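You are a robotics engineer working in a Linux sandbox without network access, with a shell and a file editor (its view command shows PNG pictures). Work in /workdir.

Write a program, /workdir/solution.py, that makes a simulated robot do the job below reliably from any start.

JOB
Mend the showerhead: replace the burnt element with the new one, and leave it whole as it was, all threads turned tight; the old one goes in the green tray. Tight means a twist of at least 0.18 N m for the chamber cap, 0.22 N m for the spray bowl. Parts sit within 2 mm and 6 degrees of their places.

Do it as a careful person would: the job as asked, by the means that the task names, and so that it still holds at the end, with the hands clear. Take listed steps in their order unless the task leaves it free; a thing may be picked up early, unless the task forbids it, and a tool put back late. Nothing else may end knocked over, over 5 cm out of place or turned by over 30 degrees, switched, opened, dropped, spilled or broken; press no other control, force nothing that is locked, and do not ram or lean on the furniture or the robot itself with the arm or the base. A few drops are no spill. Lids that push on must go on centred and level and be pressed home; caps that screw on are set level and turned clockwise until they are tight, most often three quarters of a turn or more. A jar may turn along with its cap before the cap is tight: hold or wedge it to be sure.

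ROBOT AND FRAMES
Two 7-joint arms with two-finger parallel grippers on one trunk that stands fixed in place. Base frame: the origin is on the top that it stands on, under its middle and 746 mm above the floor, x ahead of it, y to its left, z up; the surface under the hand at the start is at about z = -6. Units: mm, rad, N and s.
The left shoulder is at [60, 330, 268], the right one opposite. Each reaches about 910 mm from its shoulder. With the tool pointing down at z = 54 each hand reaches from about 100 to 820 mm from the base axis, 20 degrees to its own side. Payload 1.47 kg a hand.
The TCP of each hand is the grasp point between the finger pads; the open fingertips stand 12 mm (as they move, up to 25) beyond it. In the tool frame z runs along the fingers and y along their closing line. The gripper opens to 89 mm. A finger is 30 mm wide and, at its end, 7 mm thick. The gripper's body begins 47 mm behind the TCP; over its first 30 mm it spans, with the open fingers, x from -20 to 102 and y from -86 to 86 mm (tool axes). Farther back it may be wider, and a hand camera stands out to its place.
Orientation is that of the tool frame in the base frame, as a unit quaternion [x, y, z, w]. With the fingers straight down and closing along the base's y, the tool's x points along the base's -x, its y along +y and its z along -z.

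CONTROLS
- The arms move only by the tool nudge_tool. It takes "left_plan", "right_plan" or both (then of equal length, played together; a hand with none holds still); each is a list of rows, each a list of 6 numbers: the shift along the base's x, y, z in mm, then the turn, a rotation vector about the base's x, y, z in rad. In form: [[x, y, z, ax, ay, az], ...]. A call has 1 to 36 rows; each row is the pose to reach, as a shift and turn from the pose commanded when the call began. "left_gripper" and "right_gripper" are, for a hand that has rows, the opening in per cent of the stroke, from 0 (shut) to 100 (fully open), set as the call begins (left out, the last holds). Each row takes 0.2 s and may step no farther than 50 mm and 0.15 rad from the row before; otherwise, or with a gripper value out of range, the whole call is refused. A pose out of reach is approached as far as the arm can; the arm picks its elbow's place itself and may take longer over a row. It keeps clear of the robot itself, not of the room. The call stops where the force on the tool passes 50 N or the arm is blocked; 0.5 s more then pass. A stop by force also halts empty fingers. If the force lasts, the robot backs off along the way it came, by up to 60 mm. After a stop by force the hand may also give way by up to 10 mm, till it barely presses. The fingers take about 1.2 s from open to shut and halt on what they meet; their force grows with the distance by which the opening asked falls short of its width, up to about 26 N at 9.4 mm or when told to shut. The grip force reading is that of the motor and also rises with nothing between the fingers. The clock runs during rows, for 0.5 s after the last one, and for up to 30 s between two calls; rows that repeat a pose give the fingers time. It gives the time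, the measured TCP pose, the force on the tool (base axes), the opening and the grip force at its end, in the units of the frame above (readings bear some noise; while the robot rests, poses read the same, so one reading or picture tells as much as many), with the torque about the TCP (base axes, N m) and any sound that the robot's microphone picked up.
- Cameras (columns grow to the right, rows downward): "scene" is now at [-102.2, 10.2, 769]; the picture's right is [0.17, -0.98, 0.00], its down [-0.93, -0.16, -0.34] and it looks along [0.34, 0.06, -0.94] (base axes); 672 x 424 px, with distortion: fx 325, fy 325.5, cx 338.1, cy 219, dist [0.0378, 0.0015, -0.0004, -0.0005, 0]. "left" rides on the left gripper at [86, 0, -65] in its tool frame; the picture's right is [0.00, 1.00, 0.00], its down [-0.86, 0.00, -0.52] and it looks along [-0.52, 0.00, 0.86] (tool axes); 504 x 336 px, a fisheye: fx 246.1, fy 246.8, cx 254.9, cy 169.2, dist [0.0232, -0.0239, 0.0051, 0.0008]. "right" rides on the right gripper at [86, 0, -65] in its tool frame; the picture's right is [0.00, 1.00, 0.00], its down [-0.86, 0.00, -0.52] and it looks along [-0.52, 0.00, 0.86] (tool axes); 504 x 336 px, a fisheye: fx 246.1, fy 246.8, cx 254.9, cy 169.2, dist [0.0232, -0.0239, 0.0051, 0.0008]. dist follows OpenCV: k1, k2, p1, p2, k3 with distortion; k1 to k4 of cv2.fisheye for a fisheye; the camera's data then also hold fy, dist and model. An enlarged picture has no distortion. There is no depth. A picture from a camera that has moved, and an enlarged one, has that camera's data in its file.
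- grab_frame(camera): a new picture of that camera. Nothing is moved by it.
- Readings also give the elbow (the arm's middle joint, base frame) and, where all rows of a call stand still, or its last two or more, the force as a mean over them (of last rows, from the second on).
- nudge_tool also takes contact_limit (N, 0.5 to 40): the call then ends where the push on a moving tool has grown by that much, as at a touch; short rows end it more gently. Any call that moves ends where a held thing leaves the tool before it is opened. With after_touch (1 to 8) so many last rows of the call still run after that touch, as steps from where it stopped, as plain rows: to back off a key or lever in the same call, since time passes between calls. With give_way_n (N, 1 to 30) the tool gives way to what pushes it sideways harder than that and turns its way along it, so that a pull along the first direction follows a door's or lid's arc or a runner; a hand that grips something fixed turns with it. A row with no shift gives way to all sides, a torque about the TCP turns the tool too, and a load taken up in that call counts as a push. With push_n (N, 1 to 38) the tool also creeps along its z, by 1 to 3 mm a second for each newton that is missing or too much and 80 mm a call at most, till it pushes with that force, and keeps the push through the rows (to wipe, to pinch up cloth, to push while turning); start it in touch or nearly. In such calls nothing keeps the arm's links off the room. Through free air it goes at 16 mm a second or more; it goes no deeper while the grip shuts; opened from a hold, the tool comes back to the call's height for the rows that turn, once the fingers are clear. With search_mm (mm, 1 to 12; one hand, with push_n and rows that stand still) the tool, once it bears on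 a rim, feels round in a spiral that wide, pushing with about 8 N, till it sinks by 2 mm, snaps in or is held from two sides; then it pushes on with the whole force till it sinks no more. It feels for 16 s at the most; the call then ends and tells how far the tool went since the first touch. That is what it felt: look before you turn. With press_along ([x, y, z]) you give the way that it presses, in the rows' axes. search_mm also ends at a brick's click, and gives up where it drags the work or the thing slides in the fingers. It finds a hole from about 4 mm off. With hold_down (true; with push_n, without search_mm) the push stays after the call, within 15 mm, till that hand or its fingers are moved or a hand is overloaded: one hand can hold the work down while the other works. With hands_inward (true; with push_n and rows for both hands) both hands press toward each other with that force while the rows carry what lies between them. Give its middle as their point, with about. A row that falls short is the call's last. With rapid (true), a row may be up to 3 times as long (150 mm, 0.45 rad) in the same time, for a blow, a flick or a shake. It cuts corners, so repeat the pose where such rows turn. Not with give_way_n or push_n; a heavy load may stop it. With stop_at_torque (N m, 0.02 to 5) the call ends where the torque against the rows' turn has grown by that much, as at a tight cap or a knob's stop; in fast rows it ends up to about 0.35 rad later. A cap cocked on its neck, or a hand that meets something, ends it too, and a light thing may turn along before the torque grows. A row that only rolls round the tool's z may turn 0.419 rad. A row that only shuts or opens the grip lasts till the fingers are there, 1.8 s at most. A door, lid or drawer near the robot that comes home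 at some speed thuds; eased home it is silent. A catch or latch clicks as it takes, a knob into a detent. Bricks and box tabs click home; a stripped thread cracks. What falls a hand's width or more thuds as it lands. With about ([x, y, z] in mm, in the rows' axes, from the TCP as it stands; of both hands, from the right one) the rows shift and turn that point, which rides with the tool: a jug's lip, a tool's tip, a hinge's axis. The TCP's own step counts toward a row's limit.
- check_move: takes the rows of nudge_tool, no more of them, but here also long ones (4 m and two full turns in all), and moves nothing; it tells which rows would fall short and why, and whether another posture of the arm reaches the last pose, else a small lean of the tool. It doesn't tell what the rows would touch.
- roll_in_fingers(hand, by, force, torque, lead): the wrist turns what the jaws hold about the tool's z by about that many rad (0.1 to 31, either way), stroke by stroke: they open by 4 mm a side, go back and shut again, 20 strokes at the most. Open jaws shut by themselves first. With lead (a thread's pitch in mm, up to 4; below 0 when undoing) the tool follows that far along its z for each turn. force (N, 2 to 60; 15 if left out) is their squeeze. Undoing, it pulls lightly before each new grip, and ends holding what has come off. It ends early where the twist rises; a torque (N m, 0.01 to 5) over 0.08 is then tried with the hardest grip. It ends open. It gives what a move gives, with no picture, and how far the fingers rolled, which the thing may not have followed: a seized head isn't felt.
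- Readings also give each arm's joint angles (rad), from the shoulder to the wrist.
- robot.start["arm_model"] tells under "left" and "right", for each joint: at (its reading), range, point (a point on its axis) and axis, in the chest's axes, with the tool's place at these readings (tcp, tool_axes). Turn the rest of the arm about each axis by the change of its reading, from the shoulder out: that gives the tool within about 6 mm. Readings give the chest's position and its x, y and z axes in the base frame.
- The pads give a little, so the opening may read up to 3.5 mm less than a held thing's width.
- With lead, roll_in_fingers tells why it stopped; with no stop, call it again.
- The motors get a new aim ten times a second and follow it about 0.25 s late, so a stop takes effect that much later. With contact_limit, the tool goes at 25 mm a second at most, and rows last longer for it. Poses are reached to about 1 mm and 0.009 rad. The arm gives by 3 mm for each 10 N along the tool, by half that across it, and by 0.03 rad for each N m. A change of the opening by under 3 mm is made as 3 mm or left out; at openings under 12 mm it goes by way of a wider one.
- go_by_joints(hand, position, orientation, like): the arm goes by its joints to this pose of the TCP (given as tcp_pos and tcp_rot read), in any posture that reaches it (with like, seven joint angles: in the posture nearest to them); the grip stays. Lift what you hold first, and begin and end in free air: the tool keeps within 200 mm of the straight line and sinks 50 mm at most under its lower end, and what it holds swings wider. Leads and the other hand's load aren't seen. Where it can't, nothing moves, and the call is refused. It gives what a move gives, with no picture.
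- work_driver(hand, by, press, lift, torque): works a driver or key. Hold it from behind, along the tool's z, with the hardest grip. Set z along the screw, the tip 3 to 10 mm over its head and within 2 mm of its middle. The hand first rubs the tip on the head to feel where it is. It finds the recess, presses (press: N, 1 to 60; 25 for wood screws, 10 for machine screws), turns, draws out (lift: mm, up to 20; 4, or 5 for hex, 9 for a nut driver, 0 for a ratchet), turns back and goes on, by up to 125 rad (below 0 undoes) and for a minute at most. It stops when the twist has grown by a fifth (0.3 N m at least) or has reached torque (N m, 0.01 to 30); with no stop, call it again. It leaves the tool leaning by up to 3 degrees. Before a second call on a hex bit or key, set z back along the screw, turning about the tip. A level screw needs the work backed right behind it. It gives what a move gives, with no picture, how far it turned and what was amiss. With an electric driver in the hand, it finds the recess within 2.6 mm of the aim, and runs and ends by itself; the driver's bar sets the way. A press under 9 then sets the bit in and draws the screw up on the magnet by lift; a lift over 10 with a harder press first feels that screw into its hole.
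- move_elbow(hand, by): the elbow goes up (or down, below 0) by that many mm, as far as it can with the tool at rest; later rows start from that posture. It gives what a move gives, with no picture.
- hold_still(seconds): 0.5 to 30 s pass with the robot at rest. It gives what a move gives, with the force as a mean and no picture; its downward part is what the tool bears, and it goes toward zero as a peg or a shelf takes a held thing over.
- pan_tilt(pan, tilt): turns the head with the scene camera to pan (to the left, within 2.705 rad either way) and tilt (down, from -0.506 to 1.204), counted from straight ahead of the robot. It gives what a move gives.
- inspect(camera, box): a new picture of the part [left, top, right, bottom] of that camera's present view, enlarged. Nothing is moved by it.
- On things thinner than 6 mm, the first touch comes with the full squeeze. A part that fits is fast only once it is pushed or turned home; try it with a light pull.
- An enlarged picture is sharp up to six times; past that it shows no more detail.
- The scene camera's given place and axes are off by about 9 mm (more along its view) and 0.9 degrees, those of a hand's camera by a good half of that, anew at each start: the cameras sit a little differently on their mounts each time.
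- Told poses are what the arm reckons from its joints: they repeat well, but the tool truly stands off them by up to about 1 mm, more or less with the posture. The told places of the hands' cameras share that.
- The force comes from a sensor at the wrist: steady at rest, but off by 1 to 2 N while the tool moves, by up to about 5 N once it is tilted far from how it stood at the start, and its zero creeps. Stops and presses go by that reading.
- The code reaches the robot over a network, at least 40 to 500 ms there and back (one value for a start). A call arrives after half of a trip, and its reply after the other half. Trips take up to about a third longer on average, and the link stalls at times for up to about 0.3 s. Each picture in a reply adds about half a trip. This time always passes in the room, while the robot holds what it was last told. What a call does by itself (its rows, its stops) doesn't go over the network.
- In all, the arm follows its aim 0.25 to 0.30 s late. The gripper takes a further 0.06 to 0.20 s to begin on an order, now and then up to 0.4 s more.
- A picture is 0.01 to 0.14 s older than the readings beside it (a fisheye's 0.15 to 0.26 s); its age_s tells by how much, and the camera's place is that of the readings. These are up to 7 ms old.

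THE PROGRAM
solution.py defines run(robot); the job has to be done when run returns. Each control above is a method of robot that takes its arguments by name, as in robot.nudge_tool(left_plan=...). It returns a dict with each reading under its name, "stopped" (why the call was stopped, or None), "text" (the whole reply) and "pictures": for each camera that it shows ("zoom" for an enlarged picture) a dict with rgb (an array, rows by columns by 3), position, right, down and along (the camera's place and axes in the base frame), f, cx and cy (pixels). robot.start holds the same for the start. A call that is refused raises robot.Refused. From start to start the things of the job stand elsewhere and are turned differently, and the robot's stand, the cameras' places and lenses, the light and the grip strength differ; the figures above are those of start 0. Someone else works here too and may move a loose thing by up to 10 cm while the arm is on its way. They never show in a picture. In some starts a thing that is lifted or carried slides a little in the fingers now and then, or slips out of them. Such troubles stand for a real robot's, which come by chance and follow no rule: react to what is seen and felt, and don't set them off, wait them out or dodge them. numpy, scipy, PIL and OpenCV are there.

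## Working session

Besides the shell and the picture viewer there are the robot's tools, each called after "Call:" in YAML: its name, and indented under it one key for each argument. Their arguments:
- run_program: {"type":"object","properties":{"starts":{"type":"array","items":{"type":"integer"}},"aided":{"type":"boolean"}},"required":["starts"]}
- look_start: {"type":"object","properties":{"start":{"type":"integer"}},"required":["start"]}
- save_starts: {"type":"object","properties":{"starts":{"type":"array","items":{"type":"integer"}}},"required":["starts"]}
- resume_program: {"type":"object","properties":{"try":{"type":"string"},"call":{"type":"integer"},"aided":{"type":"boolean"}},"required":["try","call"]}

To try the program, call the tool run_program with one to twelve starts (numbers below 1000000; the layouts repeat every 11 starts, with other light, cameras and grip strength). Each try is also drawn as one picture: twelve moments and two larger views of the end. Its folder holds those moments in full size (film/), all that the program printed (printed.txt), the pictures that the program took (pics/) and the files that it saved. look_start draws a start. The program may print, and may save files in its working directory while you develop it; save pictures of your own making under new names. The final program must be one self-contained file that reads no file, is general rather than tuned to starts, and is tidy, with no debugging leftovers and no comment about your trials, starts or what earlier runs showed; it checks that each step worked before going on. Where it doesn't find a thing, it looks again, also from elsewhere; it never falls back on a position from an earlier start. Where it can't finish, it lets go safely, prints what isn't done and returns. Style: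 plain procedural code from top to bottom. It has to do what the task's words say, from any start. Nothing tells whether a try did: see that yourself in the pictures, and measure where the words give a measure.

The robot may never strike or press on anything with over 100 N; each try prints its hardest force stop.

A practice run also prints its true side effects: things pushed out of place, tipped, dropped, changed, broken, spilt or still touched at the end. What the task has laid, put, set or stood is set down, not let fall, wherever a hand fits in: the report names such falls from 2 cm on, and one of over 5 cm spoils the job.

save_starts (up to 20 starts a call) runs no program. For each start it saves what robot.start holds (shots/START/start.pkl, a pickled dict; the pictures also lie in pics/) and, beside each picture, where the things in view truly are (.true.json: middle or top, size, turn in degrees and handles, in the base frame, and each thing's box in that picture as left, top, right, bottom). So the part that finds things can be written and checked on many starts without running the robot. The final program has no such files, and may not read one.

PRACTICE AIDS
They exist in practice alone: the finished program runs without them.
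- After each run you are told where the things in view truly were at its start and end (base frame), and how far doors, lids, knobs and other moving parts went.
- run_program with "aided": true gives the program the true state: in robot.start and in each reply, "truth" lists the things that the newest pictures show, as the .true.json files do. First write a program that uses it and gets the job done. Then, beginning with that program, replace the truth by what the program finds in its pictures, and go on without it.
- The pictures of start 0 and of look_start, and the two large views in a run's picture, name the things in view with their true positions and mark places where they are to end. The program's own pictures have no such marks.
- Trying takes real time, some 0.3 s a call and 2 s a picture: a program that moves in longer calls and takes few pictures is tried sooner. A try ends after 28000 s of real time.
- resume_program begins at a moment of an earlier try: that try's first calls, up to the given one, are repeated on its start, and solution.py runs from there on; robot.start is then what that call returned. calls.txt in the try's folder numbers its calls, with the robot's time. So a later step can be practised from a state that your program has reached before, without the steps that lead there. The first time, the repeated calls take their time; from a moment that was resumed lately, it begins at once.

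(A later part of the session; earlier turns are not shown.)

```bash
cd /workdir && cat src/80_handling.py src/83_threads.py
```

```text
# ---------------------------------------------------------------- picking and placing

def lower_until_touch(w, hand, T, beyond, force=2.5):
    """Go down on the vertical through a pose, slowly near it, till the tool's load touches something."""
    if w.pose[hand][2, 3] > T[2, 3] + 7 and not move_straight(w, hand, raised(T, 5), 4, contact_limit=force):
        return True
    settle(w, hand, raised(T, w.pose[hand][2, 3] - T[2, 3]))
    return not move_straight(w, hand, raised(T, -beyond), 0.7, contact_limit=force)


def shut_on(w, hand, width):
    set_fingers(w, hand, 0)
    return -3.5 < w.opening[hand] - width < 2


def go_down_and_grip(w, hand, T, up, width):
    """Come to a pose from the direction up, and grip. If that fails the hand goes back, open."""
    far, near = (frame(height * up) @ T for height in (LOOK_HEIGHT - 15, 8))
    settle(w, hand, far)
    if move_straight(w, hand, near, 5, contact_limit=4):
        settle(w, hand, near)
        touched = not move_straight(w, hand, T, 3, contact_limit=4)
        if is_at(w, hand, T):
            settle(w, hand, frame(2 * up) @ w.pose[hand] if touched else T)
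            w.unloaded[hand] = weigh(w, hand)
            if shut_on(w, hand, width):
                return True
            log(w, 'shut to', w.opening[hand])  # dbg
            set_fingers(w, hand, max(width, w.opening[hand]) + FINGER_PLAY)
    log(w, 'GRIP FAILED', hand, w.opening[hand], w.force[hand], step_between(T, w.pose[hand])[:3])  # dbg
    move_straight(w, hand, raised(far, 15))
    return False


def grip(w, hand, name, way):
    """Look at a part from just above and, if it is where expected, grip it in the way given. True if so."""
    set_fingers(w, hand, way.width + FINGER_PLAY)
    if way.gap < 0 or not travel(w, hand, way.station, LOOK_HEIGHT):
        w.barred.append(way.station)
        return False
    expected = w.things[name]
    if is_calibrated(w, hand) and not look_closely(w, hand, name):
        w.lost[name] = middle_of(name, expected)
        return False
    seen = w.things[name]
    step = step_between(expected, seen)
    if np.linalg.norm(step[:3]) > 5 or np.linalg.norm(step[3:]) > 0.15:
        return False
    T = pose_at(hand, station_of(hand, seen @ np.linalg.inv(expected) @ pose_at(hand, way.station)))
    up = np.array([0, 0, 1]) if lies(seen) else seen[:3, 2]
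    if go_down_and_grip(w, hand, T @ from_step([0, 0, 0, np.arcsin(T[:3, 1] @ up), 0, 0]), up, way.width):
        return True
    if is_astray(w, name, seen):
        w.barred.append(way.station)
    return False


def pick(w, hand, name, way):
    """Grip a part and make it the hand's load. True if the hand has it."""
    if not grip(w, hand, name, way):
        return False
    origin = w.things.pop(name)
    w.load[hand] = SimpleNamespace(name=name, origin=origin, in_tool=np.linalg.inv(w.pose[hand]) @ origin,
                                   width=w.opening[hand])
    return True


def lift(w, hand):
    """Lift the load clear. True if it came along."""
    name = w.load[hand].name
    on_table = name not in w.mounted and not is_astray(w, name, w.load[hand].origin)
    clear = raised(w.pose[hand], PARTS[name].slide + 12 if on_table else PARTS[name].clear)
    lifted = any(move_straight(w, hand, clear, 5, contact_limit=limit) for limit in (6, 15))
    require(lifted, f'the {name} is caught on something')
    w.mounted = [part for part in w.mounted if part != name]
    return still_holds(w, hand)


def let_go(w, hand):
    w.things = with_loads(w, [hand])
    del w.load[hand]
    set_fingers(w, hand, w.opening[hand] + FINGER_PLAY)
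    move_straight(w, hand, raised(w.pose[hand], LOOK_HEIGHT), 12)


def hand_over(w, giver):
    """Turn a load that lay upright in free air, and take it from above with the other hand. True if done."""
    taker, name = OTHER[giver], w.load[giver].name
    for posture in islice(plan_offers(w, giver), 0, 12, 2):
        if rest(w, taker) and take_posture(w, giver, posture):
            log(w, 'offered', posture, load_pose(w, giver)[:3, 3])  # dbg
            w.things[name] = load_pose(w, giver)
            if any(name not in w.lost and pick(w, taker, name, plan_grip(w, taker, name)) for _ in range(4)):
                del w.load[giver]
                set_fingers(w, giver, w.opening[giver] + FINGER_PLAY)
                move_straight(w, giver, w.pose[giver] @ frame((0, 0, -50)), 10)
                lift(w, taker)
                if not rest(w, giver):
                    rest(w, taker)
                    rest(w, giver)
                return True
            del w.things[name]
            w.lost.pop(name, None)
        if not still_holds(w, giver):
            break
    return False


def lay_down(w, hand):
    """Lay a load as it lay before, but on a free spot, where it can be gripped plainly."""
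    load = w.load[hand]
    lowest = apply(load.origin, surface_points(load.name))[:, 2].min()
    on_table = frame((*-middle_of(load.name, load.origin), -lowest)) @ load.origin @ np.linalg.inv(load.in_tool)
    make_way(w, HANDS)
    for place in free_spots(w, load.name):
        stations = stations_round(hand, place, on_table, ANY_WAY)
        laid = [supposing(w, things={**w.things, load.name: pose_at(hand, s) @ load.in_tool}) for s in stations]
        merits = np.array([plan_grip(world, hand, load.name, [0]).merit for world in laid])
        station, gap = roomiest(w, hand, stations[merits >= min(merits.max(), 30)], load.width + FINGER_PLAY)
        if gap > 5 and merits.max() > 23 and travel(w, hand, station, LOOK_HEIGHT):
            lower_until_touch(w, hand, pose_at(hand, station), 5)
            if still_holds(w, hand):
                let_go(w, hand)
        if not still_holds(w, hand):
            return
    raise RuntimeError(f'there is no place to lay down the {load.name}')


def carry_over(w, hand, place, ways, height, to_body=False):
    """Bring the load above a place on the table or the body. Gives the tool pose that puts it there, or None."""
    load, but = w.load[hand], (w.mounted + ['body']) * to_body
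    for attempt in range(5):
        stations = np.vstack([stations_round(hand, place, np.linalg.inv(load.in_tool), count)
                              for count in (min(2, ways), ways)])
        if to_body and load.name in TIGHT_TWIST:
            stations = stations[(w.site.hold.rolls[0] < stations[:, 3]) & (stations[:, 3] < w.site.hold.rolls[1])]
        favour = 15 if attempt or (to_body and load.name == 'bowl') else 0
        station, gap = roomiest(w, hand, stations, w.opening[hand] + FINGER_PLAY, but, favour)
        arrived = gap > 3 and travel(w, hand, station, height)
        if not still_holds(w, hand) or gap <= 3:
            return None
        if not arrived:
            w.barred.append(station)
            continue
        place, body = pose_at(hand, station) @ load.in_tool, w.things['body']
        measure_load(w, hand)
        if to_body and load.askew:
            return None
        if to_body and load.name != 'bowl':
            if not look_closely(w, hand, 'body') and not w.holder:
                find(w, 'body', hand)
                make_way(w, HANDS)
            place = w.things['body'] @ np.linalg.inv(body) @ place
        place = upright(*place[:3, 3], yaw_of(place))
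        goal = place @ np.linalg.inv(load.in_tool)
        if is_at(w, hand, raised(goal, height), 6, 0.06):
            settle(w, hand, raised(goal, height))
            return goal
    return None


def set_down(w, hand, places, ways):
    """Stand the load on the table, at the first of the places that will do. True if it is seen to stand there."""
    name = w.load[hand].name
    for place in places:
        T = carry_over(w, hand, place, ways, 70)
        touched = T is not None and lower_until_touch(w, hand, T, 8)
        if not still_holds(w, hand):
            return False
        log(w, 'set down', touched, load_pose(w, hand)[2, 3] - w.table, w.force[hand])  # dbg
        if touched and load_pose(w, hand)[2, 3] < w.table + (45 if w.load[hand].askew else 5):
            let_go(w, hand)
            return look_closely(w, hand, name)
        if T is not None:
            move_straight(w, hand, raised(T, 70))
    raise RuntimeError(f'there is no place to set down the {name}')


def lay_aside(w, hand):
    return set_down(w, hand, free_spots(w, w.load[hand].name), ANY_WAY)


def put_back(w, hand):
    return set_down(w, hand, [w.homes[w.load[hand].name]], 1)


def put_in_tray(w, hand):
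    """Lay the load in the tray. True if it is seen to lie there."""
    station, gap = plan_tray(w, hand, w.load[hand].in_tool, w.opening[hand] + FINGER_PLAY)
    if gap < 3:
        lay_aside(w, hand)
        return False
    arrived = travel(w, hand, station, LOOK_HEIGHT)
    if not still_holds(w, hand):
        return tray_is_filled(w, hand)
    if not arrived or not look_closely(w, hand, 'tray'):
        w.barred.append(station)
        if arrived:
            find(w, 'tray', hand)
        return False
    T = pose_at(hand, station)
    off_middle = apply(np.linalg.inv(w.things['tray']) @ T @ w.load[hand].in_tool, (0, 0, 28))
    touched = (np.abs(off_middle[:2]) < (45, 28)).all() and lower_until_touch(w, hand, T, 12)
    log(w, 'tray', station, gap, off_middle, touched, w.pose[hand][2, 3] - T[2, 3])  # dbg
    if not still_holds(w, hand) or not touched or w.pose[hand][2, 3] > T[2, 3] + 12:
        move_straight(w, hand, raised(T, LOOK_HEIGHT))
        return hand not in w.load and tray_is_filled(w, hand)
    let_go(w, hand)
    w.lost['old element'] = w.things.pop('old element')[:2, 3]
    return tray_is_filled(w, hand)
# ---------------------------------------------------------------- threads and seats

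ROLLING_OPENING = 72.0
THREAD_TURN = 9.33


def turn_tool(w, hand, angle, rise=0.0, stride=0.13, **options):
    return nudge(w, hand, np.outer(eased(abs(angle) / stride), [0, 0, rise, 0, 0, angle]), **options)


def roll_of(w, hand):
    return station_of(hand, w.pose[hand])[3]


def regrip(w, hand, angle):
    """Open, roll round the threaded load, and grip it again, squarely and on the body's axis."""
    load, T = w.load[hand], load_pose(w, hand)
    part, axis = PARTS[load.name], w.things['body'][:2, 3]
    station = np.r_[axis, T[2, 3] + part.grip, roll_of(w, hand) + angle, 0]
    push = w.force[hand][2] - w.unloaded[hand]
    nudge(w, hand, [[0, 0, 0.3 * max(push, 0), 0, 0, 0]])
    set_fingers(w, hand, ROLLING_OPENING)
    require(not turn_tool(w, hand, angle, stride=0.3), f'the hand met something as it rolled round the {load.name}')
    settle(w, hand, pose_at(hand, station))
    w.unloaded[hand] = weigh(w, hand)
    require(shut_on(w, hand, part.width), f'the {load.name} is no longer between the fingers')
    load.in_tool = np.linalg.inv(pose_at(hand, station)) @ upright(*axis, T[2, 3], yaw_of(T))


def comes_off(w, hand):
    """Pull lightly at the threaded load. True if nothing but its weight holds it."""
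    T = w.pose[hand]
    rose = move_straight(w, hand, raised(T, 4), 0.7, contact_limit=3)
    log(w, 'pull', rose, w.unloaded[hand] - w.force[hand][2], w.pose[hand][2, 3] - T[2, 3])  # dbg
    if rose and w.unloaded[hand] - weigh(w, hand) < PARTS[w.load[hand].name].weight + 1.2:
        return True
    move_straight(w, hand, T)
    return False


def turning_grip(w, hand, name):
    """The grip on a threaded part that leaves the longest stroke for undoing it."""
    low = w.site.hold.rolls[0]
    stations = stations_round(hand, w.things[name], grips_for(name)[0][0], 64 if PARTS[name].round else 2)
    costs = (stations[:, 3] - low) % (2 * np.pi) + 10 * is_barred(w, stations)
    return SimpleNamespace(station=stations[costs.argmin()], width=PARTS[name].width, gap=1)


def unscrew(w, hand):
    """Turn the load off its neck."""
    name, turned = w.load[hand].name, 0
    while turned < 10 * np.pi:
        angle = np.clip(w.site.hold.rolls[1] - roll_of(w, hand), 0.05, np.pi)
        stopped = turn_tool(w, hand, angle, THREAD_PITCH * angle / (2 * np.pi), stop_at_torque=1.5)
        log(w, 'undo', angle, stopped, w.force[hand], w.twist[hand], w.pose[hand][:3, 3])  # dbg
        require(not stopped, f'the {name} does not turn')
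        turned += angle
        if turned > 1.4 * np.pi and comes_off(w, hand):
            return
        regrip(w, hand, -np.pi)
    raise RuntimeError(f'the {name} does not come off')


def screw_tight(w, hand):
    """Turn the load, which rests on its neck, clockwise. True once it takes the twist asked for."""
    name, turned, slowly_until = w.load[hand].name, 0, 0
    held_at = np.linalg.inv(w.load[hand].in_tool)[:3, 3]
    if np.linalg.norm(held_at - (0, 0, PARTS[name].grip)) > 2.5 or abs(w.pose[hand][2, 0]) > 0.04:
        regrip(w, hand, 0)
    while turned < 10 * np.pi:
        roll = roll_of(w, hand)
        room = roll - w.site.hold.rolls[0]
        if room < 0.1:
            regrip(w, hand, np.pi)
            continue
        if turned < slowly_until:
            turn_tool(w, hand, -0.05, stride=0.025)
            if w.twist[hand] >= TIGHT_TWIST[name]:
                log(w, 'tight', turned, w.twist[hand], w.force[hand])  # dbg
                return True
        elif turn_tool(w, hand, -min(np.pi, room), stride=0.1, push_n=4, stop_at_torque=0.08):
            slowly_until = turned + roll - roll_of(w, hand) + 0.7
        turned += max(roll - roll_of(w, hand), 0.02)
        log(w, 'do up', turned, w.force[hand], w.twist[hand], w.pose[hand][:3, 3])  # dbg
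    return False


def off_seat(w, hand):
    """How far the load stands above its seat."""
    return load_pose(w, hand)[2, 3] - seat_of(w, w.load[hand].name)[2, 3]


def is_seated(w, hand, name):
    """Look whether a part that was just let go sits in its place; in doubt, also from other sides."""
    for roll in (None, -1.0, 1.0):
        if roll is None or hover(w, hand, apply(seat_of(w, name), (0, 0, PARTS[name].grip)), 200, roll=roll):
            if name != 'bowl':
                look_closely(w, hand, 'body')
            seat = seat_of(w, name)
            T = spot(w, hand, name, seat[:2, 3], CLOSE_BY, tilt=0.02)
            log(w, 'SEAT', name, *([None] if T is None else (T[:3, 3] - seat[:3, 3], np.degrees(tilt_of(T)))))  # dbg
            if T is not None and np.abs(T[:3, 3] - seat[:3, 3]).max() < 3 and tilt_of(T) < 0.08:
                return True
    return False


def mount(w, hand):
    """Put the load in its place on the body. True if it is there; if it jams, the hand takes it up again."""
    name, T = w.load[hand].name, None
    held_squarely = w.opening[hand] < PARTS[name].width + 5 and tilt_of(w.load[hand].in_tool) > np.pi - 0.2
    if name not in TIGHT_TWIST or (w.holder and held_squarely):
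        T = carry_over(w, hand, seat_of(w, name), 2 if 'element' in name else ANY_WAY, PARTS[name].clear, True)
    if T is None:
        if hand in w.load:
            lay_aside(w, hand)
        return False
    lower_until_touch(w, hand, raised(T, 9), 12)
    if not still_holds(w, hand):
        return False
    log(w, 'touch', name, off_seat(w, hand), w.force[hand])  # dbg
    w.mounted.append(name)
    if off_seat(w, hand) > (8 if name in TIGHT_TWIST else 3):
        nudge(w, hand, np.zeros((5, 6)), push_n=8, search_mm=4)
        log(w, 'searched', name, off_seat(w, hand), w.force[hand])  # dbg
    if name in TIGHT_TWIST:
        tight = screw_tight(w, hand)
        home = tight and off_seat(w, hand) < 3
        if not home:
            unscrew(w, hand)
    else:
        nudge(w, hand, np.zeros((5, 6)), push_n=8)
        home = off_seat(w, hand) < 3
    log(w, 'seated', name, off_seat(w, hand), w.force[hand])  # dbg
    if not home:
        lift(w, hand)
        return False
    let_go(w, hand)
    return is_seated(w, hand, name)
```

```bash
cd /workdir && cat src/90_job.py src/86_holding.py && sed -n 1,132p src/30_arm.py | grep -n "def joint_room" -A8
```

```text
# ---------------------------------------------------------------- the job

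def hand_for(w, name):
    """The hand that is to take a part: if it has room the working one, but the other one for a part that lies."""
    first = OTHER[w.site.worker] if lies(w.things[name]) else w.site.worker
    make_way(w, [OTHER[first]])
    if is_screwed_on(w, name) or (first == w.site.worker and plan_grip(w, first, name, [0]).gap > 3):
        return first
    make_way(w, HANDS)
    release_pipe(w)
    ways = {hand: plan_grip(w, hand, name) for hand in HANDS}
    hand = max(HANDS, key=lambda hand: (ways[hand].gap > 0, ways[hand].merit + 8 * (hand == first)))
    require(ways[hand].gap > 0, f'neither hand has room to take the {name}')
    if not is_astray(w, 'bowl', w.things['bowl']):
        calibrate(w, OTHER[w.site.worker])
    return hand


def fetch(w, name):
    """Try to take a part into a hand, upright, from wherever it is."""
    if name in w.lost:
        find(w, name, w.site.worker)
    hand, fallen = hand_for(w, name), lies(w.things[name])
    if name in TIGHT_TWIST and hand == w.site.worker and not is_astray(w, name, w.things[name]):
        take_hold(w)
        hand = w.site.worker
    make_way(w, [OTHER[hand]])
    way = turning_grip(w, hand, name) if is_screwed_on(w, name) else plan_grip(w, hand, name)
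    if pick(w, hand, name, way):
        if is_screwed_on(w, name):
            unscrew(w, hand)
        if lift(w, hand) and fallen and not (way.plain and hand_over(w, hand)) and hand in w.load:
            lay_down(w, hand)


def move_part(w, name, deliver):
    """Fetch a part and deliver it, starting over from where things stand till that has worked."""
    for _ in range(20):
        if not w.load:
            fetch(w, name)
        for hand in list(w.load):
            if deliver(w, hand):
                w.lost.pop(name, None)
                return
    raise RuntimeError(f'the {name} could not be brought to its place')


def withdraw(w):
    """Free the hands and take them away. A part that is on the body stays there, any other goes on the table."""
    for hand, load in list(w.load.items()):
        (let_go if load.name in w.mounted else lay_down if lies(load.origin) else lay_aside)(w, hand)
    make_way(w, HANDS)
    release_pipe(w)


def tidy_up(w):
    """Bring the showerhead back to where it stood, and the block too if a falling part has knocked it aside."""
    shift_showerhead(w, w.homes['body'])
    if w.dropped and 'block' in w.homes and seek(w, 'block', w.homes['block'][:2, 3], 0):
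        step = step_between(w.things['block'], w.homes['block'])
        if np.linalg.norm(step[:2]) > 30 or abs(step[5]) > 0.3:
            move_part(w, 'block', put_back)
    make_way(w, HANDS)


def run(robot):
    w = SimpleNamespace(robot=robot, pose={}, posture={}, opening={}, force={}, twist={}, unloaded={}, cameras={},
                        things={}, mounted=['old element', 'cap', 'disc', 'bowl'], lost={}, load={}, unknown=[],
                        table=-5.0, holder=None, barred=[], seat_yaw={}, dropped=False)
    take_readings(w, robot.start)
    note_cameras(w, robot.start['pictures'])
    w.aim = dict(w.pose)
    steps = [('take off the spray bowl', 'bowl', lay_aside),
             ('take off the baffle disc', 'disc', lay_aside),
             ('take off the chamber cap', 'cap', lay_aside),
             ('lay the burnt element in the tray', 'old element', put_in_tray),
             ('plug in the new element', 'new element', mount),
             ('screw the chamber cap tight', 'cap', mount),
             ('put back the baffle disc', 'disc', mount),
             ('screw the spray bowl tight', 'bowl', mount)]
    try:
        survey(w)
        w.homes = dict(w.things)
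        w.seat_yaw['bowl'] = yaw_of(w.things['bowl']) - yaw_of(w.things['body']) + THREAD_TURN
        take_hold(w)
        while steps:
            move_part(w, *steps[0][1:])
            del steps[0]
        withdraw(w)
        tidy_up(w)
    except (RuntimeError, robot.Refused) as trouble:
        print(f'Stopped: {trouble}.')
        try:
            withdraw(w)
        except (RuntimeError, robot.Refused) as trouble:
            print(f'The hands are not clear: {trouble}.')
    except Exception:  # dbg
        crashed()  # dbg
    print('Not done: ' + ', '.join(step[0] for step in steps) + '.' if steps else 'The showerhead is mended.')
    report(w)  # dbg
# ---------------------------------------------------------------- the showerhead as a whole

def shift_showerhead(w, goal):
    """Slide the closed showerhead by its rib to another pose, or as near to it as the arms can."""
    for _ in range(5):
        step = step_between(w.things['body'], goal)
        ways = {hand: plan_shift(w, hand, goal, 4) for hand in HANDS}
        hand = max(HANDS, key=lambda hand: ways[hand].merit - w.cameras[hand].doubt)
        if len(ways[hand].stations) < 2 or (np.linalg.norm(step[:2]) < 8 and abs(step[5]) < 0.06):
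            return
        if calibrate(w, hand) and grip(w, hand, 'bowl', plan_shift(w, hand, goal, 4)):
            start = w.pose[hand]
            way = [pose_at(hand, above(station, 0.5)) for station in plan_shift(w, hand, goal, 4).stations]
            while way and not (is_at(w, hand, way[0]) and within_reach(w, hand, way + [raised(way[-1], LOOK_HEIGHT)])):
                way.pop()
            glide(w, hand, way, contact_limit=8)
            log(w, 'shifted', len(way), w.force[hand], w.twist[hand])  # dbg
            move_showerhead(w, w.pose[hand] @ np.linalg.inv(start))
            set_fingers(w, hand, PARTS['bowl'].width + FINGER_PLAY)
            move_straight(w, hand, raised(w.pose[hand], LOOK_HEIGHT), 12)
            look_closely(w, hand, 'bowl')
        rest(w, hand)
        if 'bowl' in w.lost:
            locate_showerhead(w)


def release_pipe(w):
    hand, w.holder = w.holder, None
    if hand:
        set_fingers(w, hand, HOLD_OPENING)
        move_straight(w, hand, w.pose[hand] @ frame((0, 0, -50)), 10)
        rest(w, hand)


def hold_pipe(w):
    """Grip the pipe with the hand that doesn't work. True if it holds."""
    hand, hold = OTHER[w.site.worker], w.site.hold
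    T = hold_pose(w.things['body'], *hold.lean)
    rest(w, w.site.worker)
    set_fingers(w, hand, HOLD_OPENING)
    before = nearest_posture(hand, T @ frame((0, 0, -50)), hold.posture)
    if before is None or not take_posture(w, hand, before):
        rest(w, hand)
        return False
    w.holder = hand
    if move_straight(w, hand, T, 5, contact_limit=6):
        settle(w, hand, T)
        if shut_on(w, hand, 22):
            log(w, 'hold', w.opening[hand], w.force[hand], w.posture[hand], hold.posture)  # dbg
            return True
    release_pipe(w)
    return False


def take_hold(w):
    """See to it that the showerhead stands where both arms have room, and is held there."""
    if w.holder and apart(w.things['body'], w.site.body) < 10:
        return
    release_pipe(w)
    for attempt in range(6):
        make_way(w, HANDS)
        site = plan_site(w, 10 if attempt else 4)
        require(site is not None, 'there is no room to hold and turn the showerhead')
        log(w, 'site', site.worker, step_between(w.things['body'], site.body), site.hold.gap)  # dbg
        w.site = site
        if site.away:
            shift_showerhead(w, site.body)
        elif calibrate(w, site.worker) and hold_pipe(w):
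            return
        elif 'bowl' in w.mounted:
            locate_showerhead(w)
        else:
            find(w, 'body')
    raise RuntimeError('the showerhead can not be held by its pipe')
92:def joint_room(postures):
93-    """Each posture's least distance from the end of a joint's range."""
94-    return np.nan_to_num(np.minimum(postures - JOINT_LOW, JOINT_HIGH - postures).min(-1), nan=-1)
95-
96-
97-def postures_for(hand, T, count):
98-    """Postures within the joints' ranges that put the tool at a pose."""
99-    found = np.vstack([solve_postures(hand, T[:3, 3], T[:3, :3], np.linspace(-3, 3, count), *branches)
100-                       for branches in product((1, -1), repeat=2)])
```

```bash
cd /workdir && grep -v "settle\|do up" runs/043_start109/log.txt | cut -c1-190 | sed -n 1,400p | grep -n "" | sed -n 60,200p
```

```text
60:102  171.6 best fit bowl True 2.21
61:102  171.6 SEEN bowl [-1.09  0.46 -0.84] err [-0.56  0.4  -0.93] 0.3 tilt 0
62:111  184.6 shifted 6 [ 0.1 -0.1 -0.9] 0.01
63:114  188.7 best fit bowl True 2.19
64:114  188.7 SEEN bowl [ 1.71  1.   -1.13] err [ 0.13  0.66 -1.22] 0.0 tilt 0
65:116  193.6 site left [0. 0. 0. 0. 0. 0.] 24.79
66:121  202.5 hold 20.8 [ 0.7  0.3 -0.1] [ 0.21 -0.09  0.01  2.89  0.61  0.98  1.16] [ 0.26 -0.09 -0.04  2.9   0.61  0.98  1.15]
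67:123  204.2      > check_move left hand would fall short: row 26, 27, 28, 29, 30, 31, 32, 33, 34, 35, 36 (row 26: the arm would meet the robot's body; short by 5.0 mm and 0.925 rad; another p
68:124  204.2      > check_move left hand would fall short: row 25, 26, 27, 28, 29, 30, 31, 32, 33, 34, 35, 36 (row 25: the arm would meet the robot's body; short by 3.0 mm and 0.611 rad; anoth
69:125  204.2      > check_move left hand would fall short: row 27, 28, 29, 30, 31, 32, 33, 34, 35, 36 (row 27: the arm would meet the robot's body; short by 2.0 mm and 1.047 rad; another postu
70:125  204.2 NO ROUTE left [149.13 -92.34 198.91  -1.52   0.  ]
71:130  211.4 swing left False [149.13 -92.34 198.91  -1.52   0.  ]
72:132  211.4 best fit bowl True 2.18
73:132  211.4 SEEN bowl [-0.71 -1.18  0.2 ] err [0.42 0.48 0.11] -0.3 tilt 0
74:140  227.0 undo 3.08 None [ 0.4 -0.2  0.5] -0.01 [148.  -93.5 141.4]
75:147  242.7 undo 3.13 None [-0.9 -0.4  0.4] -0.01 [148.2 -93.5 143.2]
76:148  244.4      > nudge_tool stopped in row 5 (left hand): touch
77:148  244.4 pull False 0.3 0.0
78:155  260.3 undo 3.14 None [ 0.1 -0.3  0.4] -0.02 [148.  -93.5 145.3]
79:156  261.9      > nudge_tool stopped in row 5 (left hand): touch
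80:156  261.9 pull False 0.4 0.1
81:163  277.6 undo 3.14 None [ 0.  -0.2 -1.1] 0.0 [148.5 -93.9 146.8]
82:164  279.6 pull True 1.0 3.5
83:169  293.1 travel left 29 [-151.45  176.38  163.91    1.34    0.  ] True
84:170  293.1 best fit bowl True 2.64
85:170  293.1 HELD bowl [ 0.36 -0.75  0.49] 0.48 true [ 0.41 -0.04  0.3 ] 0
86:173  301.3      > nudge_tool stopped in row 10 (left hand): touch
87:173  301.3 set down True -0.5 [-0.2 -0.1  0. ]
88:176  304.4 best fit bowl True 2.2
89:176  304.4 SEEN bowl [ 0.06  0.13 -0.2 ] err [0.74 0.94 0.21] -0.3 tilt 0
90:179  311.5 travel left 22 [148.28 -93.4  176.41   0.05   0.  ] True
91:180  311.5 best fit disc True 2.36
92:180  311.5 SEEN disc [-0.26  0.62  0.19] err [0.02 1.23 1.1 ] -89.2 tilt 0
93:186  321.6 NO ROUTE left [  43.68 -138.26   91.6    -0.35   -0.  ]
94:188  326.3 swing left True [  43.68 -138.26   91.6    -0.35   -0.  ]
95:190  326.3 best fit disc True 2.62
96:190  326.3 HELD disc [-0.18 -0.51 -0.77] 0.18 true [ 0.62 -0.33  1.01] 0
97:195  336.7      > nudge_tool stopped in row 12 (left hand): touch
98:195  336.7 set down True -0.53 [-0.1  0.   0.7]
99:198  340.0 best fit disc True 2.6
100:198  340.0 SEEN disc [-0.46  0.57  0.54] err [-0.29  1.45  0.91] -89.8 tilt 0
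101:199  341.8 NO ROUTE left [148.4  -93.5  143.91  -1.91   0.  ]
102:200  344.6 swing left False [148.4  -93.5  143.91  -1.91   0.  ]
103:202  344.6 best fit cap True 2.49
104:202  344.6 SEEN cap [ 0.5  -0.15  0.05] err [0.9  0.35 0.96] -89.2 tilt 0
105:210  360.7 undo 3.14 None [-2.3 -0.1  0.3] -0.03 [148.5 -93.4  85.9]
106:218  377.0 undo 3.14 None [-2.7  0.   0.4] -0.02 [149.5 -93.3  88.1]
107:219  378.6      > nudge_tool stopped in row 5 (left hand): touch
108:219  378.6 pull False 1.4 0.0
109:226  394.2 undo 3.14 None [ 0.3 -0.2  0. ] 0.01 [149.8 -93.9  90.1]
110:227  396.2 pull True 0.4 4.4
111:231  404.9 travel left 11 [209.05  -3.77 101.91   1.54   0.  ] True
112:232  404.9 best fit cap True 2.24
113:232  404.9 HELD cap [-1.68  0.06 -1.17] 0.46 true [-0.63 -0.24  0.2 ] 1
114:235  412.7      > nudge_tool stopped in row 9 (left hand): touch
115:235  412.7 set down True 1.45 [ 0.1 -0.2  0.4]
116:238  416.4 best fit cap True 2.51
117:238  416.4 SEEN cap [ 0.57  0.36 -0.35] err [-0.96  0.12  2.01] -89.0 tilt 0
118:241  420.9 travel left 9 [148.98 -93.71 151.41   1.62   0.  ] True
119:242  420.9 best fit body True 2.2
120:242  420.9 SEEN body [0.48 0.07 1.69] err [-0.15 -0.06  2.61] 0.8 tilt 0
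121:259  449.5 swing left True [228.36 155.95  93.76  -1.78   1.2 ]
122:261  449.5 best fit tray True 1.6
123:261  449.5 SEEN tray [-0.22  2.34 -0.87] err [1.48 1.2  0.04] -0.7 tilt 0
124:263  456.7      > nudge_tool stopped in row 10 (left hand): touch
125:263  456.7 tray [228.36 155.95  33.76  -1.78   1.2 ] 47.46 [-3.5  -0.86 25.74] True 1.04
126:268  467.5 travel left 31 [207.8  124.92 166.68   0.12   0.35] True
127:274  476.7 swing left False [207.8  124.92 166.68   0.12   0.35]
128:275  476.7 best fit tray True 1.87
129:275  476.7 SEEN tray [-1.11 -0.52  0.07] err [0.37 0.68 0.98] -1.4 tilt 0
130:276  476.7 in tray 0.22 [np.int64(1068), np.int64(1104), np.int64(1116)]
131:279  481.0 travel left 9 [140.44  17.95 124.41   0.3    0.  ] True
132:280  481.0 best fit new element True 1.51
133:280  481.0 SEEN new element [-0.08 -0.19  0.43] err [ 0.36 -0.24  1.34] -0.0 tilt 0
134:287  490.7 shut to 0.0
135:288  492.1 GRIP FAILED left 25.9 [-0.1 -0.1  0.3] [ 0.14  0.14 -0.31]
136:292  495.9 travel left 3 [140.36  17.76 124.41   0.31   0.  ] True
137:293  495.9 best fit new element False 0
138:294  495.9 spot left new element [ 80.36 -42.24] 60.0 [0.6  0.6  0.6  0.46]
139:295  495.9 best fit new element True 1.38
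140:297  513.5 travel left 11 [ 84.64  10.1  182.93  -0.11   0.35] True
141:298  513.5 spot left new element [ 84.24 -49.63] 30 [0.69 0.69 0.69 0.48]
142:299  513.5 best fit new element True 1.56
143:299  513.5 SEEN new element [-83.62 -80.51  18.5 ] ASTRAY err [-0.33  0.47  1.81] tilt 94.8 95
144:309  544.5      > check_move right hand would fall short: row 26, 27, 28, 29, 30, 31, 32, 33, 34, 35, 36 (row 26: the arm would meet the robot's body; short by 4.0 mm and 1.065 rad; another 
145:310  544.5      > check_move right hand would fall short: row 26, 27, 28, 29, 30, 31, 32, 33, 34, 35, 36 (row 26: the arm would meet the robot's body; short by 3.0 mm and 1.187 rad; another 
146:311  544.5      > check_move right hand would fall short: row 25, 26, 27, 28, 29, 30, 31, 32, 33, 34, 35, 36 (row 25: the arm would meet the robot's body; short by 8.0 mm and 1.047 rad; anot
147:311  544.5 NO ROUTE right [-52.13 108.18 276.17   1.3    0.2 ]
148:319  556.7 swing right False [-52.13 108.18 276.17   1.3    0.2 ]
149:320  556.7 best fit bowl True 2.14
150:320  556.7 SEEN bowl [ 3.23  0.02 -3.17] err [ 3.98  0.96 -2.26] -0.8 tilt 0
151:320  556.7 NO ROUTE right [-220.54  116.09  260.59   -0.96    0.4 ]
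152:320  556.7 NO ROUTE right [-40.93 150.3  184.59   0.95   0.4 ]
153:320  556.7 NO ROUTE right [-40.93 150.3  184.59   0.95   0.4 ]
154:322  566.0 travel right 7 [-88.43 102.8  260.59   0.83   0.4 ] True
155:323  566.0 best fit bowl True 2.19
156:323  566.0 SEEN bowl [-0.48 -0.66 -3.75] err [ 3.49  0.3  -2.84] -0.9 tilt 0
157:323  566.0 NO ROUTE right [-207.28  165.06  202.71    1.83   -0.3 ]
158:323  566.0 NO ROUTE right [-207.28  165.06  202.71    1.83   -0.3 ]
159:323  566.0 NO ROUTE right [-180.78  174.98  278.71   -2.02   -0.3 ]
160:331  580.7 spot scene bowl [-148.51  175.3 ] 210 [0.92 0.92 0.92 0.92]
161:332  580.7 best fit bowl True 1.63
162:358  711.2 travel left 513 [-110.66  215.44  240.1     0.17    0.35] True
163:360  715.0 travel left 3 [-110.66  215.44  240.1     0.17    0.35] True
164:361  715.0 spot left bowl [-152.95  173.25] 30 [0.94 0.93 0.92 0.92]
165:362  715.0 best fit bowl True 2.42
166:362  715.0 SEEN bowl [-3.4  -0.66 -0.17] err [ 0.09 -0.35  0.74] -0.3 tilt 0
167:367  724.2      > check_move right hand would fall short: row 26, 27, 28, 29, 30, 31, 32, 33, 34, 35, 36 (row 26: the arm would meet the robot's body; short by 4.0 mm and 1.065 rad; another 
168:368  724.2      > check_move right hand would fall short: row 25, 26, 27, 28, 29, 30, 31, 32, 33, 34, 35, 36 (row 25: the arm would meet the robot's body; short by 4.0 mm and 0.803 rad; anot
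169:369  724.2      > check_move right hand would fall short: row 27, 28, 29, 30, 31, 32, 33, 34, 35, 36 (row 27: the arm would meet the robot's body; short by 7.0 mm and 1.222 rad; another post
170:369  724.2 NO ROUTE right [-52.78 106.88 276.17   1.3    0.2 ]
171:377  735.8 swing right False [-52.78 106.88 276.17   1.3    0.2 ]
172:378  735.8 best fit bowl True 2.13
173:378  735.8 SEEN bowl [ 2.24  1.08 -3.17] err [ 2.33  0.73 -2.26] -0.5 tilt 0
174:378  735.8 NO ROUTE right [-222.19  115.86  260.59   -0.97    0.4 ]
175:380  743.3 travel right 13 [-56.8  129.33 184.59   0.52   0.4 ] True
176:381  743.3 best fit bowl True 2.0
177:381  743.3 SEEN bowl [-0.73 -1.17 -4.16] err [ 1.6  -0.44 -3.25] -1.0 tilt 0
178:381  743.3 NO ROUTE right [-136.19  132.55  202.71   -1.58   -0.3 ]
179:381  743.3 NO ROUTE right [-140.28  210.67  278.71   -2.75   -0.3 ]
180:389  756.5 spot scene bowl [-150.4   174.56] 210 [0.92 0.92 0.92 0.92]
181:390  756.5 best fit bowl True 1.63
182:415  881.8 travel left 497 [-110.67  215.43  240.13    0.17    0.35] True
183:417  885.7 travel left 3 [-110.67  215.43  240.13    0.17    0.35] True
184:418  885.7 spot left bowl [-152.96  173.24] 30 [0.94 0.93 0.92 0.92]
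185:419  885.7 best fit bowl True 2.41
186:419  885.7 SEEN bowl [-1.6  -0.08 -0.22] err [ 0.   -0.52  0.69] -0.3 tilt 0
187:424  895.9      > check_move right hand would fall short: row 26, 27, 28, 29, 30, 31, 32, 33, 34, 35, 36 (row 26: the arm would meet the robot's body; short by 4.0 mm and 1.065 rad; another 
188:425  895.9      > check_move right hand would fall short: row 25, 26, 27, 28, 29, 30, 31, 32, 33, 34, 35, 36 (row 25: the arm would meet the robot's body; short by 4.0 mm and 0.785 rad; anot
189:426  895.9      > check_move right hand would fall short: row 27, 28, 29, 30, 31, 32, 33, 34, 35, 36 (row 27: the arm would meet the robot's body; short by 7.0 mm and 1.222 rad; another post
190:426  895.9 NO ROUTE right [-52.87 106.71 276.17   1.3    0.2 ]
191:434  907.8 swing right False [-52.87 106.71 276.17   1.3    0.2 ]
192:435  907.8 best fit bowl True 2.15
193:435  907.8 SEEN bowl [ 0.52  3.9  -1.38] err [ 0.52  3.38 -0.46] -0.7 tilt 0
194:435  907.8 NO ROUTE right [-224.    118.5   260.59   -0.97    0.4 ]
195:437  914.3 travel right 7 [-91.88 105.21 260.59   0.82   0.4 ] True
196:438  914.3 best fit bowl True 2.17
197:438  914.3 SEEN bowl [ 2.9  -3.11 -3.44] err [ 3.42  0.26 -2.53] -0.9 tilt 0
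198:438  914.3 NO ROUTE right [-207.35  165.03  202.71    1.83   -0.3 ]
199:438  914.3 NO ROUTE right [-207.35  165.03  202.71    1.83   -0.3 ]
200:438  914.3 NO ROUTE right [-180.85  174.94  278.71   -2.02   -0.3 ]
```

```bash
cd /workdir && grep -v "settle\|do up\|check_move\|best fit\|NO ROUTE\|bowl" runs/043_start109/log.txt | cut -c1-170 | awk '$1>430' | head -120
```

```text
434  907.8 swing right False [-52.87 106.71 276.17   1.3    0.2 ]
437  914.3 travel right 7 [-91.88 105.21 260.59   0.82   0.4 ] True
463 1010.6      > nudge_tool left hand out of reach, approached as far as the arm can: row 15 (row 15: the arm would meet the robot's body; short by 3.0 mm and 0.0 rad)
463 1010.6 travel left 459 [-110.67  215.44  240.11    0.17    0.35] False
487 1096.2 swing left False [-110.67  215.44  240.11    0.17    0.35]
503 1120.3 swing right False [ 86.48 -53.36  84.44  -2.6   -0.35]
506 1123.1      > nudge_tool stopped in row 6 (right hand): touch
506 1123.1 GRIP FAILED right 76.5 [0.3 1.2 0.9] [-0.08 -0.24 27.66]
519 1142.9 swing right False [-128.28  129.9   384.17    1.94    0.2 ]
525 1153.1 swing right False [-56.26 132.69 260.59   0.52   0.4 ]
562 1304.6 travel left 526 [-110.66  215.46  240.08    0.17    0.35] True
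564 1308.2 travel left 3 [-110.66  215.46  240.08    0.17    0.35] True
577 1327.7 swing right False [-129.28  129.4   384.17    1.94    0.2 ]
583 1337.3 swing right False [-56.81 132.22 260.59   0.52   0.4 ]
611 1437.0      > nudge_tool left hand out of reach, approached as far as the arm can: row 17 (row 17: the arm would meet the robot's body; short by 4.0 mm and 0.0 rad)
612 1440.0      > nudge_tool left hand out of reach, approached as far as the arm can: row 12 (row 12: the arm would meet the robot's body; short by 4.0 mm and 0.0 rad)
612 1440.0 travel left 458 [-110.65  215.46  240.08    0.17    0.35] False
613 1443.1      > nudge_tool left hand out of reach, approached as far as the arm can: row 12 (row 12: the arm would meet the robot's body; short by 3.0 mm and 0.0 rad)
630 1450.2 travel left 17 [-92.55 293.01 240.08   1.3    0.35] True
643 1470.6 swing left False [-92.55 293.01 240.08   1.3    0.35]
660 1494.8 swing right False [-127.98  129.12  384.17    1.94    0.2 ]
666 1503.8 swing right False [-56.4  132.76 260.59   0.52   0.4 ]
703 1651.0 travel left 511 [-110.67  215.46  240.07    0.17    0.35] True
705 1654.8 travel left 3 [-110.67  215.46  240.07    0.17    0.35] True
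711 1668.5 travel left 32 [ 86.48 -53.36  84.44   0.37  -0.35] True
721 1698.1 swing left False [ 86.48 -53.36  84.44   0.37  -0.35]
723 1698.1 SEEN new element [-0.37  0.28 -1.14] ASTRAY err [-1.08  1.41  0.16] tilt 95.76 95
725 1714.3      > nudge_tool stopped in row 8 (left hand): touch
725 1714.3 GRIP FAILED left 76.5 [-0.5  0.6 -0.1] [-0.29 -0.72 19.13]
736 1732.1 swing right False [-129.03  129.38  384.17    1.94    0.2 ]
742 1742.0 swing right False [-57.58 132.72 260.59   0.52   0.4 ]
779 1894.3 travel left 524 [-110.67  215.45  240.11    0.17    0.35] True
781 1898.1 travel left 3 [-110.67  215.45  240.11    0.17    0.35] True
794 1917.1 swing right False [-129.2   129.35  384.17    1.94    0.2 ]
800 1926.5 swing right False [-55.83 133.05 260.59   0.52   0.4 ]
830 2035.2      > nudge_tool left hand out of reach, approached as far as the arm can: row 6 (row 6: the arm would meet the robot's body; short by 3.0 mm and 0.0 rad)
830 2035.2 travel left 482 [-110.66  215.45  240.12    0.17    0.35] False
855 2128.5 swing left False [-110.66  215.45  240.12    0.17    0.35]
871 2152.5 swing right False [-128.18  129.84  384.17    1.94    0.2 ]
877 2161.8 swing right False [-56.68 133.57 260.59   0.52   0.4 ]
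913 2309.5 travel left 505 [-110.64  215.45  240.11    0.17    0.35] True
915 2313.4 travel left 3 [-110.64  215.45  240.11    0.17    0.35] True
927 2332.4 swing right False [ 95.47 -42.77  81.04   2.16   1.  ]
931 2335.8      > nudge_tool stopped in row 5 (right hand): touch
931 2335.8 GRIP FAILED right 41.3 [ 0.3  2.2 -0.4] [-0.37  0.37 36.56]
948 2357.9 swing right False [-52.76 107.09 276.17   1.3    0.2 ]
951 2367.6 travel right 7 [-88.38 103.57 260.59   0.83   0.4 ] True
985 2506.2 travel left 490 [-110.66  215.44  240.11    0.17    0.35] True
987 2510.2 travel left 3 [-110.66  215.44  240.11    0.17    0.35] True
1004 2533.2 swing right False [-52.62 107.01 276.17   1.3    0.2 ]
1007 2542.8 travel right 7 [-41.3  103.32 260.59   0.93   0.4 ] True
1034 2644.2      > nudge_tool left hand out of reach, approached as far as the arm can: row 6 (row 6: the arm would meet the robot's body; short by 3.0 mm and 0.0 rad)
1034 2644.2 travel left 476 [-110.66  215.41  240.22    0.17    0.35] False
1058 2732.3 swing left False [-110.66  215.41  240.22    0.17    0.35]
1078 2759.6 swing right False [-52.01 107.7  276.17   1.3    0.2 ]
1081 2769.1 travel right 7 [-89.72 104.19 260.59   0.83   0.4 ] True
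1116 2913.3 travel left 504 [-110.75  215.69  239.4     0.17    0.35] True
1118 2917.1 travel left 3 [-110.75  215.69  239.4     0.17    0.35] True
1129 2934.5 swing left False [ 95.47 -42.77  81.04  -1.2    1.  ]
1131 2934.5 SEEN new element [ 2.35 -0.37 -0.11] ASTRAY err [1.44 0.76 0.27] tilt 95.34 95
1133 2947.6      > nudge_tool stopped in row 4 (left hand): touch
1133 2947.6 GRIP FAILED left 41.3 [ 5.6 -0.1  0.1] [-0.14 -0.32 36.85]
1150 2969.3 swing right False [-52.75 106.87 276.17   1.3    0.2 ]
1153 2977.7 travel right 13 [-56.99 130.23 184.59   0.52   0.4 ] True
1157 2990.9 travel right 42 [ 310. -500.  400.    0.    0.] True
1161 2996.1 swing right False [ 310. -500.  400.    0.    0.]
1180 3080.5      > nudge_tool left hand out of reach, approached as far as the arm can: row 7 (row 7: the arm would meet the robot's body; short by 3.0 mm and 0.0 rad)
1180 3080.5 travel left 482 [-110.68  215.46  240.05    0.17    0.35] False
1204 3168.9 swing left False [-110.68  215.46  240.05    0.17    0.35]
1224 3196.5 swing right False [-51.81 107.37 276.17   1.3    0.2 ]
1234 3213.7 swing right False [-88.89 151.78 184.59   0.86   0.4 ]
1258 3252.7 swing left False [-157.89  256.15  240.27    0.04    0.35]
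1276 3281.6 swing right False [-51.67 107.69 276.17   1.3    0.2 ]
1286 3299.2 swing right False [-88.95 151.66 184.59   0.86   0.4 ]
1298 3308.9 swing right False [-89.45 168.38 202.71  -2.3   -0.3 ]
1314 3340.4 swing left False [-157.99  256.52  335.08    0.04    0.35]
1327 3360.4 swing right False [ 94.64 -45.22  83.69  -0.99  -0.7 ]
1330 3363.0      > nudge_tool stopped in row 5 (right hand): touch
1330 3363.0 GRIP FAILED right 41.3 [-0.2  1.9 -0.9] [ 0.06 -0.28 33.31]
1345 3381.2 swing right False [-51.93 107.18 276.17   1.3    0.2 ]
1348 3391.6 travel right 7 [-41.58 103.82 260.59   0.93   0.4 ] True
1383 3532.8 travel left 497 [-110.67  215.45  240.1     0.17    0.35] True
1385 3536.6 travel left 3 [-110.67  215.45  240.1     0.17    0.35] True
1402 3559.9 swing right False [-52.99 107.01 276.17   1.3    0.2 ]
1408 3577.2 swing right False [-58.82 177.94 184.59   0.54   0.4 ]
1419 3585.8 swing right False [-89.15 168.11 202.71  -2.29  -0.3 ]
1435 3617.0 swing left False [-157.97  256.43  335.32    0.04    0.35]
1450 3644.7 swing right False [-51.83 107.39 276.17   1.3    0.2 ]
1460 3663.0 swing right False [-88.62 151.49 184.59   0.86   0.4 ]
1482 3707.3 swing left False [-96.29 280.46 378.86   0.06   0.35]
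1490 3723.6 travel left 11 [-108.52  217.05  239.44    0.17    0.35] True
1505 3747.4 swing right False [ 94.64 -45.22  83.69   2.15   0.7 ]
1513 3762.7      > go_by_joints stopped (right hand): the held thing left the tool; the commanded pose is now the measured one
1516 3764.3 spot left new element [-14.11  69.98] 60.0 [0. 0. 0. 0.]
1517 3764.3 spot left new element [-14.11 189.98] 60.0 [0. 0. 0. 0.]
1518 3764.3 spot left new element [105.89  69.98] 60.0 []
1519 3764.3 spot left new element [105.89 189.98] 60.0 [0. 0. 0. 0.]
1526 3764.3 spot scene new element [-59.11  24.98] 105.0 [0. 0. 0. 0.]
1527 3764.3 spot scene new element [-59.11 234.98] 105.0 [0.49 0.   0.   0.  ]
1538 3830.6 travel left 48 [-105.7   196.28  251.23    0.08    0.35] True
1542 3835.9 swing left False [-105.7   196.28  251.23    0.08    0.35]
1543 3835.9 spot left new element [-147.99  154.09] 30 [0.41 0.   0.   0.  ]
1552 3850.1 travel left 10 [-147.6   213.82  251.23    1.03    0.35] True
1553 3850.1 spot left new element [-147.99  154.09] 30 [0.42 0.   0.   0.  ]
1554 3850.1 SEEN new element [0. 0. 0.] ASTRAY err [-244.41   54.93   47.77] tilt 0.35 95
1576 3890.8 swing right False [-51.99 107.5  384.17   1.3    0.2 ]
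1588 3912.2 swing right False [-221.7   118.63  260.59   -0.96    0.4 ]
1622 4057.7 travel left 494 [-110.68  215.47  240.03    0.17    0.35] True
1624 4061.7 travel left 3 [-110.68  215.47  240.03    0.17    0.35] True
1641 4083.2 swing right False [-52.64 106.91 384.17   1.3    0.2 ]
1653 4106.7 swing right False [-221.47  118.84  260.59   -0.96    0.4 ]
1682 4236.1      > nudge_tool left hand out of reach, approached as far as the arm can: row 16 (row 16: the arm would meet the robot's body; short by 12.0 mm and 0.0 rad)
1682 4236.1 travel left 422 [-110.77  215.81  239.15    0.17    0.35] False
1683 4237.0      > nudge_tool left hand out of reach, approached as far as the arm can: row 1 (row 1: joint 2 at its end (1 is at the shoulder); short by 12.0 mm and 0.0 
1694 4254.2 swing left False [-110.77  215.81  239.15    0.17    0.35]
1714 4280.4 swing right False [-52.03 107.65 384.17   1.3    0.2 ]
1717 4285.0 travel right 14 [-55.15 131.93 260.59   0.52   0.4 ] True
1753 4431.1 travel left 509 [-110.67  215.52  239.91    0.17    0.35] True
1755 4435.0 travel left 3 [-110.67  215.52  239.91    0.17    0.35] True
1760 4444.2 travel left 17 [-145.73  161.94  158.61    1.28    0.29] True
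```

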